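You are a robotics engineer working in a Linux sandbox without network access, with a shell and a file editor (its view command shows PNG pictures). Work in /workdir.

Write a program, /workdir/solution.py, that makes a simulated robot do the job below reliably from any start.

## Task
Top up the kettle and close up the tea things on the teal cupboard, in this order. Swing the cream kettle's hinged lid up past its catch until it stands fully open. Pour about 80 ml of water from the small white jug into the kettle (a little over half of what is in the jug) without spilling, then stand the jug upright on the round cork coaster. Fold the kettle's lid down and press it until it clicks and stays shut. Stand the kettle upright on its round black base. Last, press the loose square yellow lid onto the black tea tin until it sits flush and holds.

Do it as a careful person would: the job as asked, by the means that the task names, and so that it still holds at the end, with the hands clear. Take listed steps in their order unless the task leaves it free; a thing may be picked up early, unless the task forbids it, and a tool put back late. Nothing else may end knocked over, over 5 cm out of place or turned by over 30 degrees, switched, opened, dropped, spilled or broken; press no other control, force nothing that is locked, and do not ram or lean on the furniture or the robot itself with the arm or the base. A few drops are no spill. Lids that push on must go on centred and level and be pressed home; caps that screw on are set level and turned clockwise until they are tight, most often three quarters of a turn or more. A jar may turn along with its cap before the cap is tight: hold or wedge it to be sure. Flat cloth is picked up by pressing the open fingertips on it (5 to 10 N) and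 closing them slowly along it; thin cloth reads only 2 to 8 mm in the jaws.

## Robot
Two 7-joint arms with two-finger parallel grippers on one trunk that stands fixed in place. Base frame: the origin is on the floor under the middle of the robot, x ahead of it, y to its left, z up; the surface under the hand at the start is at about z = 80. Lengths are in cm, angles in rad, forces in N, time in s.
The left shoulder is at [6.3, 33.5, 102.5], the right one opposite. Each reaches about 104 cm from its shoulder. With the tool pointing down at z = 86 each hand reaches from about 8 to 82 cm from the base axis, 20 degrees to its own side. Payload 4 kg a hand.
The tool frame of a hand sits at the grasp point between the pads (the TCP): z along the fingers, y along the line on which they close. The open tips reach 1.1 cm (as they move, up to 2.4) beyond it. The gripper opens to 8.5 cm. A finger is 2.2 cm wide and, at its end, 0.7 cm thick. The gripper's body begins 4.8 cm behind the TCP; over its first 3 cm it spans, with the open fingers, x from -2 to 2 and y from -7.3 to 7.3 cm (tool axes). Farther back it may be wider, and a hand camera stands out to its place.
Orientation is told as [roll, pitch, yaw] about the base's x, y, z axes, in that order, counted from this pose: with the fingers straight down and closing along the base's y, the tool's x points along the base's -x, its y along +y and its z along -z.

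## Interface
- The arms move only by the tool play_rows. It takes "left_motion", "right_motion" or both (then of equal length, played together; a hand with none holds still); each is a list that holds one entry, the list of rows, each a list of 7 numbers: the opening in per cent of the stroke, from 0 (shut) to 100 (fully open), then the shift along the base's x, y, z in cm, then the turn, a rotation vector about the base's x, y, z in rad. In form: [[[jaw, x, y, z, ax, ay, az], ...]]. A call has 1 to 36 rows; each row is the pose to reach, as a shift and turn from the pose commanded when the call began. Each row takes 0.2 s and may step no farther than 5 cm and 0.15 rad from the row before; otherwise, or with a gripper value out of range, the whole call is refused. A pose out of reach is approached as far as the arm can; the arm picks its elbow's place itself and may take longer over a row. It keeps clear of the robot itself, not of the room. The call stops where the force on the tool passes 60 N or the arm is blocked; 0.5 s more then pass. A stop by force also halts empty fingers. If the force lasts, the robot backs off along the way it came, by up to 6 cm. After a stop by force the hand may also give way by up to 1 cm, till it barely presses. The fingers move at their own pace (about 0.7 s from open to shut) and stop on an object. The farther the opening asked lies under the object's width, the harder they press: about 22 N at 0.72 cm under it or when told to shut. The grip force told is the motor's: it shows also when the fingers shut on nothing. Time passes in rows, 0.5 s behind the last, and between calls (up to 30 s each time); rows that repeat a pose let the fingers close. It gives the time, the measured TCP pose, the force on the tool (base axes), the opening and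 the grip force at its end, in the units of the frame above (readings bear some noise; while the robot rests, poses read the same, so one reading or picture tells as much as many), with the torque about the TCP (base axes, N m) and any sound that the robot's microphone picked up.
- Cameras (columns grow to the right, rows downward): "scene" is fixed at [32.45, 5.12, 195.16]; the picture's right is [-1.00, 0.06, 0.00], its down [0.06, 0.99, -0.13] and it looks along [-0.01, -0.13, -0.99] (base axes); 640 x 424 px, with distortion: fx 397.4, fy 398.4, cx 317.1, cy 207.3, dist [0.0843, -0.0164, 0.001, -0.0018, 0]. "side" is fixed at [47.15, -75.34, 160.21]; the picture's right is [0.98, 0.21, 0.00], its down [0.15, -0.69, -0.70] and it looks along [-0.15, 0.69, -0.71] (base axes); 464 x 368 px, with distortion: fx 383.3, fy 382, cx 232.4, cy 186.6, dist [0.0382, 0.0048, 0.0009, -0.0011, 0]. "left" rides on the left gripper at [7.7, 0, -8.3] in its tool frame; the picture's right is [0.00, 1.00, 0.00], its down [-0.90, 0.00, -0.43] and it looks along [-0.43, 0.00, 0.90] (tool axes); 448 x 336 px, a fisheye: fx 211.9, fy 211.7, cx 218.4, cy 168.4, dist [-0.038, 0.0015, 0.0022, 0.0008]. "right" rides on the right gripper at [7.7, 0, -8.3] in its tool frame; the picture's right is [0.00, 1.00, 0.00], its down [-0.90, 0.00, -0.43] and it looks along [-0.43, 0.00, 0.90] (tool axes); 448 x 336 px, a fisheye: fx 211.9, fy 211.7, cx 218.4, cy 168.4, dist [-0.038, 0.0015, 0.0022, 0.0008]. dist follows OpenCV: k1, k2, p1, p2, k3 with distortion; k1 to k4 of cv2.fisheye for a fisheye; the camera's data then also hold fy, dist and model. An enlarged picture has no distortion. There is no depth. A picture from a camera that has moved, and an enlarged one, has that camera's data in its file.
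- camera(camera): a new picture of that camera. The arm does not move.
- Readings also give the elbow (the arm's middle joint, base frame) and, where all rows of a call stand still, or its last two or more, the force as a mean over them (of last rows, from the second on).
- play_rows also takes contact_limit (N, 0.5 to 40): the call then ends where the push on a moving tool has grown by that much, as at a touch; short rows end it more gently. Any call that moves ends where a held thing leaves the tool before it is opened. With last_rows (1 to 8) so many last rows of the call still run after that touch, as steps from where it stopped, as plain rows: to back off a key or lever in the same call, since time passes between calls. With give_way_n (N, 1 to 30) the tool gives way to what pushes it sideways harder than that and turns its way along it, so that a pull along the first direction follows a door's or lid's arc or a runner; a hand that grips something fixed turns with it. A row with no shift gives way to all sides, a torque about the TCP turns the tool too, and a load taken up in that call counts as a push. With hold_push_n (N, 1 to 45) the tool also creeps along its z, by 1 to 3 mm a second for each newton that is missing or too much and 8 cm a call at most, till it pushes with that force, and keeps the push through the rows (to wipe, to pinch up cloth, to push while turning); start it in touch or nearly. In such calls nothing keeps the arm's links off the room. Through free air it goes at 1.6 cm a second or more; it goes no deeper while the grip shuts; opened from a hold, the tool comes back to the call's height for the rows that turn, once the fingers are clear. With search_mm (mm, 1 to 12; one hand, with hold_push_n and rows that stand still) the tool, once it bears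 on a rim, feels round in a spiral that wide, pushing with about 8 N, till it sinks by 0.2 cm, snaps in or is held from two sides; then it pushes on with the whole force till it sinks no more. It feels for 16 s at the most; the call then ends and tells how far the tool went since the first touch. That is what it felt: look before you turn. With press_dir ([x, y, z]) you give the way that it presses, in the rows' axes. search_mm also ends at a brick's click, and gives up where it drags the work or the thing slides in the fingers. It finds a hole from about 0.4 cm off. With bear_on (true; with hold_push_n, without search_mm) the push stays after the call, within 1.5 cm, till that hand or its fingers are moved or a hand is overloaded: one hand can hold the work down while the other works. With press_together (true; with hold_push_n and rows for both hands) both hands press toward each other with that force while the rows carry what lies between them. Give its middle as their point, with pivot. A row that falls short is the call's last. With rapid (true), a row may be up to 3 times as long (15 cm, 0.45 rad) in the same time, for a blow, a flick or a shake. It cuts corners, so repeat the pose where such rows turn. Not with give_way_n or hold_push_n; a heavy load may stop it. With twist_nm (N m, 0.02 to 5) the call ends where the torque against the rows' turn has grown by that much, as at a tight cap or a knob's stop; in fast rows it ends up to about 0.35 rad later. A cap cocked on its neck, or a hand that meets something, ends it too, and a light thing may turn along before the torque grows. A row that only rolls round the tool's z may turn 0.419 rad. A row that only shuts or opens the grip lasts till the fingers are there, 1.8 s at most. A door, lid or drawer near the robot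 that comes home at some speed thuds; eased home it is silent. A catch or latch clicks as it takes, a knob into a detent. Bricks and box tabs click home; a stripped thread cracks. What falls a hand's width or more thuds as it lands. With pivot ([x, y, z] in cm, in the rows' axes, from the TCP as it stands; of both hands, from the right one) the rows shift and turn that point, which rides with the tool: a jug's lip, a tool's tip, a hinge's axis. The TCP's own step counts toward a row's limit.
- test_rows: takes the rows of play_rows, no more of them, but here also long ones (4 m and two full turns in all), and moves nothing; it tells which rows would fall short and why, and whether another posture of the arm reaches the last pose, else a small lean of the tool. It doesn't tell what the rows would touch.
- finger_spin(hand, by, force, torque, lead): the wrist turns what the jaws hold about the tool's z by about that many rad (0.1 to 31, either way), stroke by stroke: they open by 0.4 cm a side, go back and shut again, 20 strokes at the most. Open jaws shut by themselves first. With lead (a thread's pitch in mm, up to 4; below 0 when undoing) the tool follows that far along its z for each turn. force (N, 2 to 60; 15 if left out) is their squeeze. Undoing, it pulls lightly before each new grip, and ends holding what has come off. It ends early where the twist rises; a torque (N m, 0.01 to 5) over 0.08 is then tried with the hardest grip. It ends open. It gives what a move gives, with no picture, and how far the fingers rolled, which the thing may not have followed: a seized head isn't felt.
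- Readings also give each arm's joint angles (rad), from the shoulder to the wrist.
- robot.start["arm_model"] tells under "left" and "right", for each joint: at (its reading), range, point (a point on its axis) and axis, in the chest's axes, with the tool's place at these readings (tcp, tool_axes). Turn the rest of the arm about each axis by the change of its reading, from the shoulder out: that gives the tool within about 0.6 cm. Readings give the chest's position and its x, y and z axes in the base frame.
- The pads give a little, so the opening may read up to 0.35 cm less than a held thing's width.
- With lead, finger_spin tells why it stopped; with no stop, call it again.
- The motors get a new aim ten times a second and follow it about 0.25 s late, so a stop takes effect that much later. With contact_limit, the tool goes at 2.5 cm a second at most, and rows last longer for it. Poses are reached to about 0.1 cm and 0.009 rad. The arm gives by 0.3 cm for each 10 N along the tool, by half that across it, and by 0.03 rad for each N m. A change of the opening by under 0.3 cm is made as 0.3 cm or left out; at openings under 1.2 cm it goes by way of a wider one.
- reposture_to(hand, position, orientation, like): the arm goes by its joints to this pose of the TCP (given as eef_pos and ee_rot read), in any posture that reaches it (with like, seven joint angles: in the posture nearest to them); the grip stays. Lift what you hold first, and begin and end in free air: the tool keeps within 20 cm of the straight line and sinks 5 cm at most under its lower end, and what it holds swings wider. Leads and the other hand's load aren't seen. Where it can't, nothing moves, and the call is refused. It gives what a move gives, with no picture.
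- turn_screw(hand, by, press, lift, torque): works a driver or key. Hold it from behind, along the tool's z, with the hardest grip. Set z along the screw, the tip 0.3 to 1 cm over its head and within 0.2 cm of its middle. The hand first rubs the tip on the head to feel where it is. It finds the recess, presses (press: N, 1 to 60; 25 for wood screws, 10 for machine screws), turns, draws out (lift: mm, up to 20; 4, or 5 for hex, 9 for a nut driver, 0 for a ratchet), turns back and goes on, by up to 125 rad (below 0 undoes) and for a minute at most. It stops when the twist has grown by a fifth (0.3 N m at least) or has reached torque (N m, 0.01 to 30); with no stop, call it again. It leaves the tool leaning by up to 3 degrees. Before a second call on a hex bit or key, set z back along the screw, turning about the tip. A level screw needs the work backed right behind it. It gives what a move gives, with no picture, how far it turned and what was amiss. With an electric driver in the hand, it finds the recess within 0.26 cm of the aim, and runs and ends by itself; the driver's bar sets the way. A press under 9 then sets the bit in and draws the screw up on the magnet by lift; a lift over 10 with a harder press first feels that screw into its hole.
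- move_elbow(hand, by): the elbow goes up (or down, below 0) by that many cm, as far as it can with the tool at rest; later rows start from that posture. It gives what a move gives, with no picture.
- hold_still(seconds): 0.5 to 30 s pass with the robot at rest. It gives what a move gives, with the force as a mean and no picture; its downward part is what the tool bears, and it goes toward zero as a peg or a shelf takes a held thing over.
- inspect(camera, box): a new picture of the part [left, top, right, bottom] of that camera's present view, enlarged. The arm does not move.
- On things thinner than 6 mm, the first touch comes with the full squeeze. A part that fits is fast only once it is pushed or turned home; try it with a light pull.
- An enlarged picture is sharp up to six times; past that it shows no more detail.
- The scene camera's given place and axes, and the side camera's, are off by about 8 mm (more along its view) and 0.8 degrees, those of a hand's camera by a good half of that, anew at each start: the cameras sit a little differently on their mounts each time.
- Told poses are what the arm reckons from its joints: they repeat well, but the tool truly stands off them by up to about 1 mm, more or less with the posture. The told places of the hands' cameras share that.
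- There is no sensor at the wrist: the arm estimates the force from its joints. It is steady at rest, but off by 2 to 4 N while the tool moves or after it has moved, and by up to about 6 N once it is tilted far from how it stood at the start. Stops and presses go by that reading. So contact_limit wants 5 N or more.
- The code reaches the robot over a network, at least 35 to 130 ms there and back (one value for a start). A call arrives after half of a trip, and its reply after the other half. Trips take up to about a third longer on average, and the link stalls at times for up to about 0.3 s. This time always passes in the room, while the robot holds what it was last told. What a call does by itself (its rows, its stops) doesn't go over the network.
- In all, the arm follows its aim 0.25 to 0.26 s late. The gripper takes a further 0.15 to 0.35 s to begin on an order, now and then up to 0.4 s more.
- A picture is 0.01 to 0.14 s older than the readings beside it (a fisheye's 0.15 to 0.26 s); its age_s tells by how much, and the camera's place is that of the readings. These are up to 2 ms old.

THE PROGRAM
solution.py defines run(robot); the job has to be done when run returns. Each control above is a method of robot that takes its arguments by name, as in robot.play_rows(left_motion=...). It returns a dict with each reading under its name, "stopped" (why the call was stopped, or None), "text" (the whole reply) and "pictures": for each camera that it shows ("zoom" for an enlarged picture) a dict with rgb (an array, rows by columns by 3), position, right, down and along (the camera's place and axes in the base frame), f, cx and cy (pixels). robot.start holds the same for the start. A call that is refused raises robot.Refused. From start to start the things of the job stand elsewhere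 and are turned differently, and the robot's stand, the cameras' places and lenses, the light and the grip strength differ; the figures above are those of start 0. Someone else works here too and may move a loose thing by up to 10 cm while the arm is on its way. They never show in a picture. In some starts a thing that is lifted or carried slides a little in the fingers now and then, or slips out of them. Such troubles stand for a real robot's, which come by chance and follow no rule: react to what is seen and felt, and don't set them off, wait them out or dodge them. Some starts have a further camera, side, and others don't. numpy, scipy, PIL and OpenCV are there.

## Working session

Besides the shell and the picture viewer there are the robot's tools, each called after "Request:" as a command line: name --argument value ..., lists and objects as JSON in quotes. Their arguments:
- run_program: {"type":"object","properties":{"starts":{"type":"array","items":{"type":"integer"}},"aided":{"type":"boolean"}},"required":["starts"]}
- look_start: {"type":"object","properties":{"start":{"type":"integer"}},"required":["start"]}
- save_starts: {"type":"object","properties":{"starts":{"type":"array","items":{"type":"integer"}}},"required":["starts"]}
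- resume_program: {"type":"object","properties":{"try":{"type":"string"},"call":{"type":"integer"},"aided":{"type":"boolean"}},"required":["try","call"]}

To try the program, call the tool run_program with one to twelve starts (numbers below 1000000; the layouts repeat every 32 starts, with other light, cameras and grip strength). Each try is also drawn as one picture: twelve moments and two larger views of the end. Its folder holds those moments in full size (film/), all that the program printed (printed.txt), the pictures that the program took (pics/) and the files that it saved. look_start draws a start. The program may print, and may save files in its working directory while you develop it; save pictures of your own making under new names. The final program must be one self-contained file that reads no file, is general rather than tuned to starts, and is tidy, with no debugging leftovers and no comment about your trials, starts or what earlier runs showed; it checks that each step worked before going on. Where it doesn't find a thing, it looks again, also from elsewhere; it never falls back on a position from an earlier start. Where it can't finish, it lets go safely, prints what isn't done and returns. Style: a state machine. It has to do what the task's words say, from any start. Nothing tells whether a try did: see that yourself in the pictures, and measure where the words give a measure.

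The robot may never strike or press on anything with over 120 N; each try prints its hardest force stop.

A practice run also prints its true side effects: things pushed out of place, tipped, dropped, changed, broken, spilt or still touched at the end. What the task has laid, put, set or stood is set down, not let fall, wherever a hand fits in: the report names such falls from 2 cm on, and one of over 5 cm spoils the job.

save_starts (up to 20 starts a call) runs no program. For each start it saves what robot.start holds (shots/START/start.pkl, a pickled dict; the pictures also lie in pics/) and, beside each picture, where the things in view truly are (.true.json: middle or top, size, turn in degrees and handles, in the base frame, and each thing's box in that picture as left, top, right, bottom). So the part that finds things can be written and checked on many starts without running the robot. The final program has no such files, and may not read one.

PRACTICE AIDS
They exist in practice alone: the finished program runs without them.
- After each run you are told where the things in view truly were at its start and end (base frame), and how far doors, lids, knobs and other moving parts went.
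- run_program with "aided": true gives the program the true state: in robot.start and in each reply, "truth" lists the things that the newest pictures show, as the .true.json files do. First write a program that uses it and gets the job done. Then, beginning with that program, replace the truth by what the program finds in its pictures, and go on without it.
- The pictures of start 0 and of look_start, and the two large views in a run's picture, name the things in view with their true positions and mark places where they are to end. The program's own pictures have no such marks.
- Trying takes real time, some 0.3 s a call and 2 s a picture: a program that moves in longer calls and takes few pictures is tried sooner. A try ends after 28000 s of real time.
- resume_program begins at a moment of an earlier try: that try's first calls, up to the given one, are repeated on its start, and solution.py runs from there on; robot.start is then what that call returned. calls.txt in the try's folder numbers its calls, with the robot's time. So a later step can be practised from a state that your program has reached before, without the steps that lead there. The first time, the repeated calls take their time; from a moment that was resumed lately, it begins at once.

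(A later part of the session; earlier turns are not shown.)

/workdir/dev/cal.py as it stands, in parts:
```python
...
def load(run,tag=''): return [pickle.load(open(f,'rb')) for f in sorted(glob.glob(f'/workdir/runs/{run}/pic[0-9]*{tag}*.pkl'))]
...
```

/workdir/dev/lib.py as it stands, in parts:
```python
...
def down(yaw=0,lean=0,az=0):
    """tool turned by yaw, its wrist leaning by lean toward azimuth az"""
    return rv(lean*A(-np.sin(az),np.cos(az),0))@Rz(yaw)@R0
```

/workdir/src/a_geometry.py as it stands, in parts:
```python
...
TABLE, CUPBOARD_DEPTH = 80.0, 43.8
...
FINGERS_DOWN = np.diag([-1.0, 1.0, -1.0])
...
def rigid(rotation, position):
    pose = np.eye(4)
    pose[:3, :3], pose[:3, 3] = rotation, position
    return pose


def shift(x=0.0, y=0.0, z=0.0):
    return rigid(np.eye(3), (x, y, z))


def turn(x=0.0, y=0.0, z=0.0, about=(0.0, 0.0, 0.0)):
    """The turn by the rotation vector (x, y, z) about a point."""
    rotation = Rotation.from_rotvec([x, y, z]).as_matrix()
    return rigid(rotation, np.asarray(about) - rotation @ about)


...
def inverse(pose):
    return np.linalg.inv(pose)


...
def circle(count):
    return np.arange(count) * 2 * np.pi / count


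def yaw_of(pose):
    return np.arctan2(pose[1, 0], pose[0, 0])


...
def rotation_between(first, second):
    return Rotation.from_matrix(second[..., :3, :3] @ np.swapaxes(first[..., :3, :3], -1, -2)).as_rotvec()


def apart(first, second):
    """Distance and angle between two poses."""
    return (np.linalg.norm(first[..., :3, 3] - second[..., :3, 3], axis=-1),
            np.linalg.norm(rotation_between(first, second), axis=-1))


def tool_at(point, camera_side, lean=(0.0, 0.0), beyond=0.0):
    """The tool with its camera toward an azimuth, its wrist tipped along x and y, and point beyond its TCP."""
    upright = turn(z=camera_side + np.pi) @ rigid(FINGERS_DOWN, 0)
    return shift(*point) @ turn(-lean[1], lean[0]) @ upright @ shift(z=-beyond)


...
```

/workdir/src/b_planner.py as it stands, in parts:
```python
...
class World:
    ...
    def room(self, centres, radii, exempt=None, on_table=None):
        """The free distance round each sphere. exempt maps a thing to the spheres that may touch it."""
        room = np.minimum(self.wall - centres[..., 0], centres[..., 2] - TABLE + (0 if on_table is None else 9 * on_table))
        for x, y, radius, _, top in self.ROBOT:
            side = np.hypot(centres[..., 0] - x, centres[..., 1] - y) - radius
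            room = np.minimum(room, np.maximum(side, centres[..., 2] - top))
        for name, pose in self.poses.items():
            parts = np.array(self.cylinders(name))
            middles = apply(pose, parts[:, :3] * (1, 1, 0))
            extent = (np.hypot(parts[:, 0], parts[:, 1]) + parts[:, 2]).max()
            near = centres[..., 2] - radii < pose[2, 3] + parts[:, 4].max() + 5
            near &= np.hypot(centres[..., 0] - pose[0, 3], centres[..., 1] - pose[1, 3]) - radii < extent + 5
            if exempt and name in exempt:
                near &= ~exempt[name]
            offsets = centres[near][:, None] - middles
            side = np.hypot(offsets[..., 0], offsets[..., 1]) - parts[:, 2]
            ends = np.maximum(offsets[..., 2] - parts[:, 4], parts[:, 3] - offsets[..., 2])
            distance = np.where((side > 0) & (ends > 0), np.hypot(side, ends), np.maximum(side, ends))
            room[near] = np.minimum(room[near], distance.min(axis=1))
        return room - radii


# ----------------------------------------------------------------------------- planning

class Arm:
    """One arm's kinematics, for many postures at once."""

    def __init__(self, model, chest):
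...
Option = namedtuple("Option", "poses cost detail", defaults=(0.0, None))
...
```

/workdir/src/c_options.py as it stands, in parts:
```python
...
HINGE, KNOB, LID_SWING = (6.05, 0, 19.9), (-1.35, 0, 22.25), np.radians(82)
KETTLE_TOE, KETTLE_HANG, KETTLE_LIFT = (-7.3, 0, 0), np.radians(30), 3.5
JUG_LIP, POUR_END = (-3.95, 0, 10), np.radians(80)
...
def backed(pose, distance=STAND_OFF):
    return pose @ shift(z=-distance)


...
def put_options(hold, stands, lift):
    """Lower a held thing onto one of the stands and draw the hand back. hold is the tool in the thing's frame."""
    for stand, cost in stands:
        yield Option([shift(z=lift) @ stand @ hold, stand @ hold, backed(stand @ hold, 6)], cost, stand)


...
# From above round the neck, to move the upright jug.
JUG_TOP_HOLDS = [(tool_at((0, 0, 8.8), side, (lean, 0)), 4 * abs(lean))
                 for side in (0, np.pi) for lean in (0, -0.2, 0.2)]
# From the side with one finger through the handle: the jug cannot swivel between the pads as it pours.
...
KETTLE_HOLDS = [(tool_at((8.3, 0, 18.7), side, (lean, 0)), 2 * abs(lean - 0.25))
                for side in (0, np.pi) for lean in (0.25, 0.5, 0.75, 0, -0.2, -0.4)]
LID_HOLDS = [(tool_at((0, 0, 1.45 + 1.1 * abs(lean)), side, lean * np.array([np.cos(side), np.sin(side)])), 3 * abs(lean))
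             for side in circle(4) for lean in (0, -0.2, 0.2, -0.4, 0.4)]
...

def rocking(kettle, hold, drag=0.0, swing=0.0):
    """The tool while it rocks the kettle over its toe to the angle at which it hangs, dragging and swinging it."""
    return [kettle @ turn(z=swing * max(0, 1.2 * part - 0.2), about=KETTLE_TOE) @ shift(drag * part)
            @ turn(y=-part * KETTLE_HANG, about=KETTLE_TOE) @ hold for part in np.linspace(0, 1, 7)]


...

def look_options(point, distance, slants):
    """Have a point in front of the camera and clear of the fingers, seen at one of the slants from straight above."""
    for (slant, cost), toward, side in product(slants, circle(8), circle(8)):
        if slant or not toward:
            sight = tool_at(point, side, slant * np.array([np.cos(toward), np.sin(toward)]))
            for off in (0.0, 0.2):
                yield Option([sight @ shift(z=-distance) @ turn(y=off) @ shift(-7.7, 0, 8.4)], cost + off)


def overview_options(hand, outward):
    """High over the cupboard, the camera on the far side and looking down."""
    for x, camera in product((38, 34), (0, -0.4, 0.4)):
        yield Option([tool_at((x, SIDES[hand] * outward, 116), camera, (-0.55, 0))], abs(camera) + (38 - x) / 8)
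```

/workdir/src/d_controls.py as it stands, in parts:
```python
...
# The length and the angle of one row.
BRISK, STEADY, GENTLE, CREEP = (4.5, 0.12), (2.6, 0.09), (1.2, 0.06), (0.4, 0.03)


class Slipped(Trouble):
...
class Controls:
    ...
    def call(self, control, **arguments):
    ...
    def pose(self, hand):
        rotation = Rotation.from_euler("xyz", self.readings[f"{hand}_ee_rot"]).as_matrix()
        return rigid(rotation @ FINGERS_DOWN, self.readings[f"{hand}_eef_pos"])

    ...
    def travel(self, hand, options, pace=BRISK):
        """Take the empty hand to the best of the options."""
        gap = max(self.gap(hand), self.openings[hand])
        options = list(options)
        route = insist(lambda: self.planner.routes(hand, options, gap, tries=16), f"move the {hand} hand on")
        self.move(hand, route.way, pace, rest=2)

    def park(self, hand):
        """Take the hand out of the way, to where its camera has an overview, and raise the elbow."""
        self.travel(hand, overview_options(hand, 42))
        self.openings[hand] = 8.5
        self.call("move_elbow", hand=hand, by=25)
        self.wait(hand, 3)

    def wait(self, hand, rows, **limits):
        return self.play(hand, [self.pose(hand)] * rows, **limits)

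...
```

```bash
cd /workdir && python -c "
import pickle,glob,numpy as np
np.set_printoptions(precision=2,suppress=True,linewidth=200)
for f in sorted(glob.glob('runs/021_start65/pic*.pkl')):
    L=pickle.load(open(f,'rb')); print(f[20:-4].ljust(20),L['cam'][0],L['joints']['left'],L['joints']['right'])
s=pickle.load(open('shots/0/start.pkl','rb')); print(s['arm_model']['left']['range'], s.keys())
"; tail -12 runs/021_start65/calls.txt; cat /tmp/s1.txt /tmp/s2.txt
```

```text
000_finger           l [-0.54 -0.32 -0.01  1.9  -0.3   1.1   0.6 ] [-0.51 -0.32  0.01  1.89 -0.29  1.1   0.59]
001_finger           l [-0.54 -0.32 -0.01  1.9  -0.3   1.1   0.6 ] [-0.51 -0.32  0.01  1.89 -0.29  1.1   0.59]
002_survey           l [-0.92 -0.58 -1.05  1.69 -0.42  1.19 -0.15] [-0.51 -0.32  0.01  1.89 -0.29  1.1   0.59]
003_survey           l [-0.64 -0.32 -0.07  1.89 -0.35  1.12  0.66] [-0.51 -0.32  0.01  1.89 -0.29  1.1   0.59]
004_finger           r [-0.64 -0.32 -0.07  1.89 -0.35  1.12  0.66] [-0.51 -0.32  0.01  1.89 -0.29  1.1   0.59]
005_finger           r [-0.64 -0.32 -0.07  1.89 -0.35  1.12  0.66] [-0.51 -0.32  0.01  1.89 -0.29  1.1   0.59]
006_survey           r [-0.64 -0.32 -0.07  1.89 -0.35  1.12  0.66] [-0.93 -0.58 -1.04  1.7  -0.43  1.2  -0.14]
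007_survey           r [-0.64 -0.32 -0.07  1.89 -0.35  1.12  0.66] [-0.69 -0.32 -0.1   1.89 -0.36  1.12  0.67]
008_scene            s [-0.64 -0.32 -0.07  1.89 -0.35  1.12  0.66] [-0.69 -0.32 -0.1   1.89 -0.36  1.12  0.67]
009_study_kettle     r [-0.64 -0.32 -0.07  1.89 -0.35  1.12  0.66] [-0.3   0.06 -0.65  1.46 -0.05  1.45  0.44]
010_reach_kettle     r [-0.64 -0.32 -0.07  1.89 -0.35  1.12  0.66] [-0.1   0.33 -0.65  1.4   0.2   1.47  1.02]
011_study_kettle     r [-0.64 -0.32 -0.07  1.89 -0.35  1.12  0.66] [-0.3   0.27 -0.66  1.24 -0.02  1.62  1.24]
012_study_jug        l [ 0.04  0.34 -0.69  1.63  0.23  1.25  0.79] [-0.82 -0.33 -0.19  1.89 -0.41  1.14  0.72]
013_study_coaster    l [-0.4   0.02 -0.59  2.11  0.01  1.02  1.38] [-0.82 -0.33 -0.19  1.89 -0.41  1.14  0.72]
014_reach_jug        l [-1.69 -0.68 -1.83  1.6  -0.66  1.38 -0.28] [-0.82 -0.33 -0.19  1.89 -0.41  1.14  0.72]
015_held_jug         l [-1.74 -0.76 -1.9   1.71 -0.76  1.24 -0.19] [-0.82 -0.33 -0.19  1.89 -0.41  1.14  0.72]
016_held_jug         l [-1.75 -0.89 -2.52  1.03 -0.48  1.35  1.77] [-0.82 -0.33 -0.19  1.89 -0.41  1.14  0.72]
017_study_jug        l [-1.83 -0.78 -2.44  0.91 -0.47  1.59  1.58] [-0.82 -0.33 -0.19  1.89 -0.41  1.14  0.72]
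018_reach_jug        r [-2.92  0.37 -2.63  1.88  0.02  1.05  0.31] [-0.53  0.87 -0.09  1.75 -0.48  1.57  2.81]
019_held_jug         r [-2.92  0.37 -2.63  1.88  0.02  1.05  0.31] [-0.56  0.87 -0.28  1.98 -0.52  1.3   2.77]
020_held_jug         r [-2.92  0.37 -2.63  1.88  0.02  1.05  0.3 ] [-0.64  0.26 -0.29  2.1  -0.99  1.45  2.38]
021_held_jug         r [-2.92  0.37 -2.63  1.88  0.02  1.05  0.3 ] [-0.65  0.27 -0.3   2.11 -0.99  1.45  2.38]
022_held_jug         r [-2.92  0.37 -2.63  1.88  0.02  1.05  0.3 ] [-0.56  0.86 -0.28  1.99 -0.53  1.3   2.77]
023_study_jug        r [-2.92  0.37 -2.63  1.88  0.02  1.05  0.3 ] [-0.36 -0.16 -0.35  2.09 -0.06  1.2   1.6 ]
024_reach_jug        r [-2.92  0.37 -2.63  1.88  0.02  1.05  0.3 ] [-0.49 -0.01 -0.85  2.1  -0.01  1.04  0.18]
025_held_jug         r [-2.92  0.37 -2.63  1.88  0.02  1.05  0.3 ] [-0.41  0.2  -0.89  2.24  0.21  0.79 -0.08]
026_held_jug         r [-2.91  0.37 -2.63  1.88  0.02  1.05  0.3 ] [ 0.8   0.88 -0.7   1.11  0.54  1.33 -0.38]
027_study_jug        r [-2.91  0.37 -2.63  1.88  0.02  1.05  0.3 ] [ 0.76  0.58 -0.73  1.29  0.38  1.41 -0.67]
028_reach_kettle     r [-2.91  0.37 -2.63  1.88  0.02  1.05  0.3 ] [ 0.12  0.3  -0.39  1.25 -0.06  1.52 -2.06]
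029_study_kettle     r [-2.91  0.37 -2.63  1.88  0.02  1.05  0.3 ] [ 0.08  0.08 -0.57  1.44  0.16  1.49 -0.64]
030_study_base       r [-2.91  0.37 -2.63  1.88  0.02  1.05  0.3 ] [-0.25  0.02 -0.24  1.95  0.    1.18 -0.78]
031_reach_kettle     r [-2.91  0.37 -2.63  1.88  0.02  1.05  0.3 ] [ 0.46  0.56 -0.43  1.19  0.38  1.64  0.7 ]
[[-3.05433, 3.05433], [-2.19911, 2.19911], [-3.05433, 3.05433], [0.03491, 2.53073], [-3.05433, 3.05433], [-2.04204, 2.04204], [-3.05433, 3.05433]] dict_keys(['stopped', 'text', 'time_s', 'left_eef_pos', 'left_ee_rot', 'left_wrist_force', 'left_moment', 'left_finger_gap', 'left_gripper_force', 'left_joint angles', 'left_elbow', 'right_eef_pos', 'right_ee_rot', 'right_wrist_force', 'right_moment', 'right_finger_gap', 'right_gripper_force', 'right_joint angles', 'right_elbow', 'chest position', 'chest axes', 'pictures', 'arm_model'])
137 306.8 s play_rows
138 308.9 s play_rows
139 311.1 s play_rows
140 315.4 s play_rows
141 316.2 s move_elbow
142 318.2 s play_rows
143 320.1 s play_rows
144 321.4 s move_elbow
145 322.6 s play_rows
146 324.4 s play_rows
147 325.3 s move_elbow
148 326.5 s play_rows
{'left': array([-0.452, -0.321,  0.047,  1.894, -0.272,  1.093,  0.567]), 'right': array([-0.712, -0.318, -0.119,  1.887, -0.367,  1.127,  0.677])}
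36 -24 1/0 3.9 s0.4 | 0/4 4.2 s0.3 | 0/3 4.0 s0.3 | 0/2 4.8 s0.5 | 3/2 3.2 s0.3 | 8/1 2.4 s0.2 | 8/1 2.3 s0.3 | 8/0 2.5 s0.5
36 -16 2/0 3.8 s0.6 | 0/3 4.1 s0.5 | 0/5 4.0 s0.4 | 1/1 4.7 s0.5 | 4/1 3.4 s0.5 | 8/0 2.8 s0.4 | 8/0 2.2 s0.4 | 8/0 2.4 s0.4
36  -8 2/0 5.9 s0.7 | 0/4 3.3 s0.8 | 0/4 3.1 s0.7 | 0/2 4.1 s0.5 | 4/4 3.7 s0.6 | 6/0 3.2 s0.7 | 8/0 2.5 s0.5 | 4/0 2.7 s0.5
{'left': array([-0.452, -0.321,  0.047,  1.894, -0.272,  1.093,  0.567]), 'right': array([-0.712, -0.318, -0.119,  1.887, -0.367,  1.127,  0.677])}
42 -24 4/4 3.4 s0.5 | 0/4 3.7 s0.4 | 0/0 9.9 s0.3 | 0/1 4.0 s0.5 | 2/3 4.1 s0.4 | 7/1 2.4 s0.2 | 8/0 2.3 s0.3 | 8/0 2.4 s0.5
42 -16 6/2 3.3 s0.7 | 1/4 3.1 s0.6 | 0/5 3.9 s0.5 | 0/3 4.7 s0.4 | 3/3 4.0 s0.5 | 7/0 2.6 s0.4 | 8/0 2.3 s0.4 | 8/0 2.4 s0.5
42  -8 5/3 5.1 s0.8 | 1/4 2.9 s0.7 | 0/6 2.9 s0.7 | 0/3 3.6 s0.6 | 2/3 3.7 s0.6 | 5/0 2.7 s0.6 | 7/0 2.2 s0.5 | 7/0 2.3 s0.7
```

```bash
cd /workdir && python - <<'EOF'
import re
def sub(path, old, new, count=1):
    s=open(path).read(); assert old in s, (path, old); open(path,'w').write(s.replace(old,new,count))
# geometry
sub('src/a_geometry.py','''def tool_at(''','''def blend(first, second, part):
    """The pose that lies that part of the way from the first to the second."""
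    return rigid(turn(*part * rotation_between(first, second))[:3, :3] @ first[:3, :3],
                 first[:3, 3] + part * (second[:3, 3] - first[:3, 3]))


def tool_at(''')
# options
sub('src/c_options.py','np.radians(30), 3.5','np.radians(33), 3.5')
sub('src/c_options.py','''JUG_TOP_HOLDS = [(tool_at((0, 0, 8.8), side, (lean, 0)), 4 * abs(lean))
                 for side in (0, np.pi) for lean in (0, -0.2, 0.2)]''','''JUG_TOP_HOLDS = [(turn(z=side + off) @ tool_at((0, 0, 8.8), 0, (lean, 0)), 4 * abs(lean) + abs(off))
                 for side in (0, np.pi) for off in (0, -0.5, 0.5) for lean in (0, -0.2, 0.2, -0.4, 0.4)]''')
sub('src/c_options.py','''LID_HOLDS = [(tool_at((0, 0, 1.45 + 1.1 * abs(lean)), side, lean * np.array([np.cos(side), np.sin(side)])), 3 * abs(lean))''','''LID_HOLDS = [(turn(z=side) @ tool_at((0, 0, 1.45 + 1.1 * abs(lean)), 0, (lean, 0)), 3 * abs(lean))''')
s=open('src/c_options.py').read()
a=s.index('def rocking('); b=s.index('def look_options')
s=s[:a]+'''def rocking(kettle, hold, hanging=None, hang=KETTLE_HANG, drag=0.0, swing=0.0):
    """The tool while it rocks the kettle over its toe to the angle at which it hangs, dragging and swinging it.

    The handle may swivel between the pads on the way, from hold to hanging.
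    """
    return [kettle @ turn(z=swing * max(0, 1.2 * part - 0.2), about=KETTLE_TOE) @ shift(drag * part)
            @ turn(y=-part * hang, about=KETTLE_TOE) @ (hold if hanging is None else blend(hold, hanging, part))
            for part in np.linspace(0, 1, 7)]


def kettle_take_options(kettle):
    for (hold, cost), drag, swing in product(KETTLE_HOLDS, (0, 5, 10), (0, -0.5, 0.5)):
        rock = rocking(kettle, hold, drag=drag, swing=swing)
        poses = [backed(rock[0], 6)] + rock + [shift(z=KETTLE_LIFT) @ rock[-1]]
        yield Option(poses, cost + 0.1 * abs(drag - 5) + 2 * abs(swing), (kettle, hold))


def kettle_put_options(hold, hang, stands):
    """Lower the hanging kettle onto its toe and rock it down."""
    for (stand, cost), swivel in product(stands, (0, -0.25, 0.25)):
        rock = rocking(stand, hold @ turn(y=swivel), hold, hang)[::-1]
        poses = [shift(z=TABLE + KETTLE_LIFT - stand[2, 3]) @ rock[0]] + rock + [backed(rock[-1], 4)]
        yield Option(poses, cost + 12 * abs(swivel), (stand, swivel))


def sliding(start, goal, long_way, lead):
    """The kettle's poses as it slides from start to goal. With lead, it turns earlier or later than it moves."""
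    angle = yaw_of(goal @ inverse(start))
    angle -= long_way * np.sign(angle) * 2 * np.pi
    parts = np.linspace(0, 1, 13)
    moved, turned = (np.clip(parts * (1 + abs(lead)) - max(0, sign * lead), 0, 1) for sign in (1, -1))
    return np.array([shift(*move * (goal[:3, 3] - start[:3, 3])) @ start @ turn(z=part * angle)
                     for move, part in zip(moved, turned)])


'''+s[b:]
s=s.replace("yield Option([shift(z=lift) @ stand @ hold, stand @ hold, backed(stand @ hold, 6)], cost, stand)","yield Option([shift(z=lift) @ stand @ hold, stand @ hold, backed(stand @ hold, 6)], cost, (stand, 0))")
open('src/c_options.py','w').write(s)
sub('src/b_planner.py','''        return room - radii

''','''        return room - radii

    def hidden(self, eye, points, but):
        """The share of the points that things other than one hide from an eye."""
        sights = points[:, None] + np.linspace(0.15, 0.85, 8)[:, None] * (eye - points)[:, None]
        return (self.room(sights, 0.0, {name: np.True_ for name in but}).min(axis=1) < 0).mean()

''')
sub('src/d_controls.py','''        """Take the hand out of the way, to where its camera has an overview, and raise the elbow."""
        self.travel(hand, overview_options(hand, 42))
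        self.openings[hand] = 8.5
        self.call("move_elbow", hand=hand, by=25)
        self.wait(hand, 3)
''','''        """Take the hand out of the way, to where its camera has an overview, and the arm to its home posture."""
        options = list(overview_options(hand, 42))
        home, here = options[0].poses[0], self.pose(hand)
        if apart(here, home)[0] > 1:
            aside = [Option([rigid(turn(z=angle)[:3, :3] @ here[:3, :3], home[:3, 3])], 8) for angle in circle(6)]
            self.travel(hand, options + aside)
        if np.abs(self.planner.joints[hand] - HOME_POSTURE).max() > 0.15:
            angles = Rotation.from_matrix(home[:3, :3] @ FINGERS_DOWN).as_euler("xyz")
            self.call("reposture_to", hand=hand, position=home[:3, 3].tolist(), orientation=angles.tolist(), like=HOME_POSTURE)
        self.openings[hand] = 8.5
        self.wait(hand, 3)
''')
sub('src/d_controls.py','''(0.4, 0.03)
''','''(0.4, 0.03)
HOME_POSTURE = [-0.52, -0.32, 0.0, 1.89, -0.29, 1.1, 0.6]
''')
EOF
cat /tmp/s1.txt /tmp/s2.txt | grep -v left | sort -s -k1,1n
```

```text
36 -24 1/0 3.9 s0.4 | 0/4 4.2 s0.3 | 0/3 4.0 s0.3 | 0/2 4.8 s0.5 | 3/2 3.2 s0.3 | 8/1 2.4 s0.2 | 8/1 2.3 s0.3 | 8/0 2.5 s0.5
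36 -16 2/0 3.8 s0.6 | 0/3 4.1 s0.5 | 0/5 4.0 s0.4 | 1/1 4.7 s0.5 | 4/1 3.4 s0.5 | 8/0 2.8 s0.4 | 8/0 2.2 s0.4 | 8/0 2.4 s0.4
36  -8 2/0 5.9 s0.7 | 0/4 3.3 s0.8 | 0/4 3.1 s0.7 | 0/2 4.1 s0.5 | 4/4 3.7 s0.6 | 6/0 3.2 s0.7 | 8/0 2.5 s0.5 | 4/0 2.7 s0.5
36   0 0/0 9.9 s0.8 | 0/4 3.1 s0.6 | 0/6 2.9 s0.5 | 0/5 3.4 s0.6 | 3/4 3.2 s0.6 | 3/0 3.7 s0.6 | 5/0 3.0 s0.6 | 4/0 3.1 s0.7
36   8 0/2 5.4 s0.7 | 0/4 2.7 s0.4 | 0/8 2.2 s0.3 | 0/8 2.9 s0.4 | 1/4 3.4 s0.6 | 2/1 5.1 s0.4 | 4/0 3.6 s0.5 | 3/0 3.6 s0.6
42 -24 4/4 3.4 s0.5 | 0/4 3.7 s0.4 | 0/0 9.9 s0.3 | 0/1 4.0 s0.5 | 2/3 4.1 s0.4 | 7/1 2.4 s0.2 | 8/0 2.3 s0.3 | 8/0 2.4 s0.5
42 -16 6/2 3.3 s0.7 | 1/4 3.1 s0.6 | 0/5 3.9 s0.5 | 0/3 4.7 s0.4 | 3/3 4.0 s0.5 | 7/0 2.6 s0.4 | 8/0 2.3 s0.4 | 8/0 2.4 s0.5
42  -8 5/3 5.1 s0.8 | 1/4 2.9 s0.7 | 0/6 2.9 s0.7 | 0/3 3.6 s0.6 | 2/3 3.7 s0.6 | 5/0 2.7 s0.6 | 7/0 2.2 s0.5 | 7/0 2.3 s0.7
42   0 3/4 4.8 s0.7 | 0/6 2.4 s0.8 | 0/8 2.3 s0.6 | 0/6 3.0 s0.6 | 2/3 3.6 s0.7 | 5/0 3.2 s0.8 | 8/0 2.7 s0.6 | 4/0 2.6 s0.7
42   8 2/3 4.3 s0.7 | 0/7 2.3 s0.6 | 0/8 2.2 s0.3 | 0/6 2.8 s0.4 | 1/3 4.2 s0.5 | 4/0 4.0 s0.5 | 5/0 3.3 s0.5 | 4/1 3.2 s0.6
```

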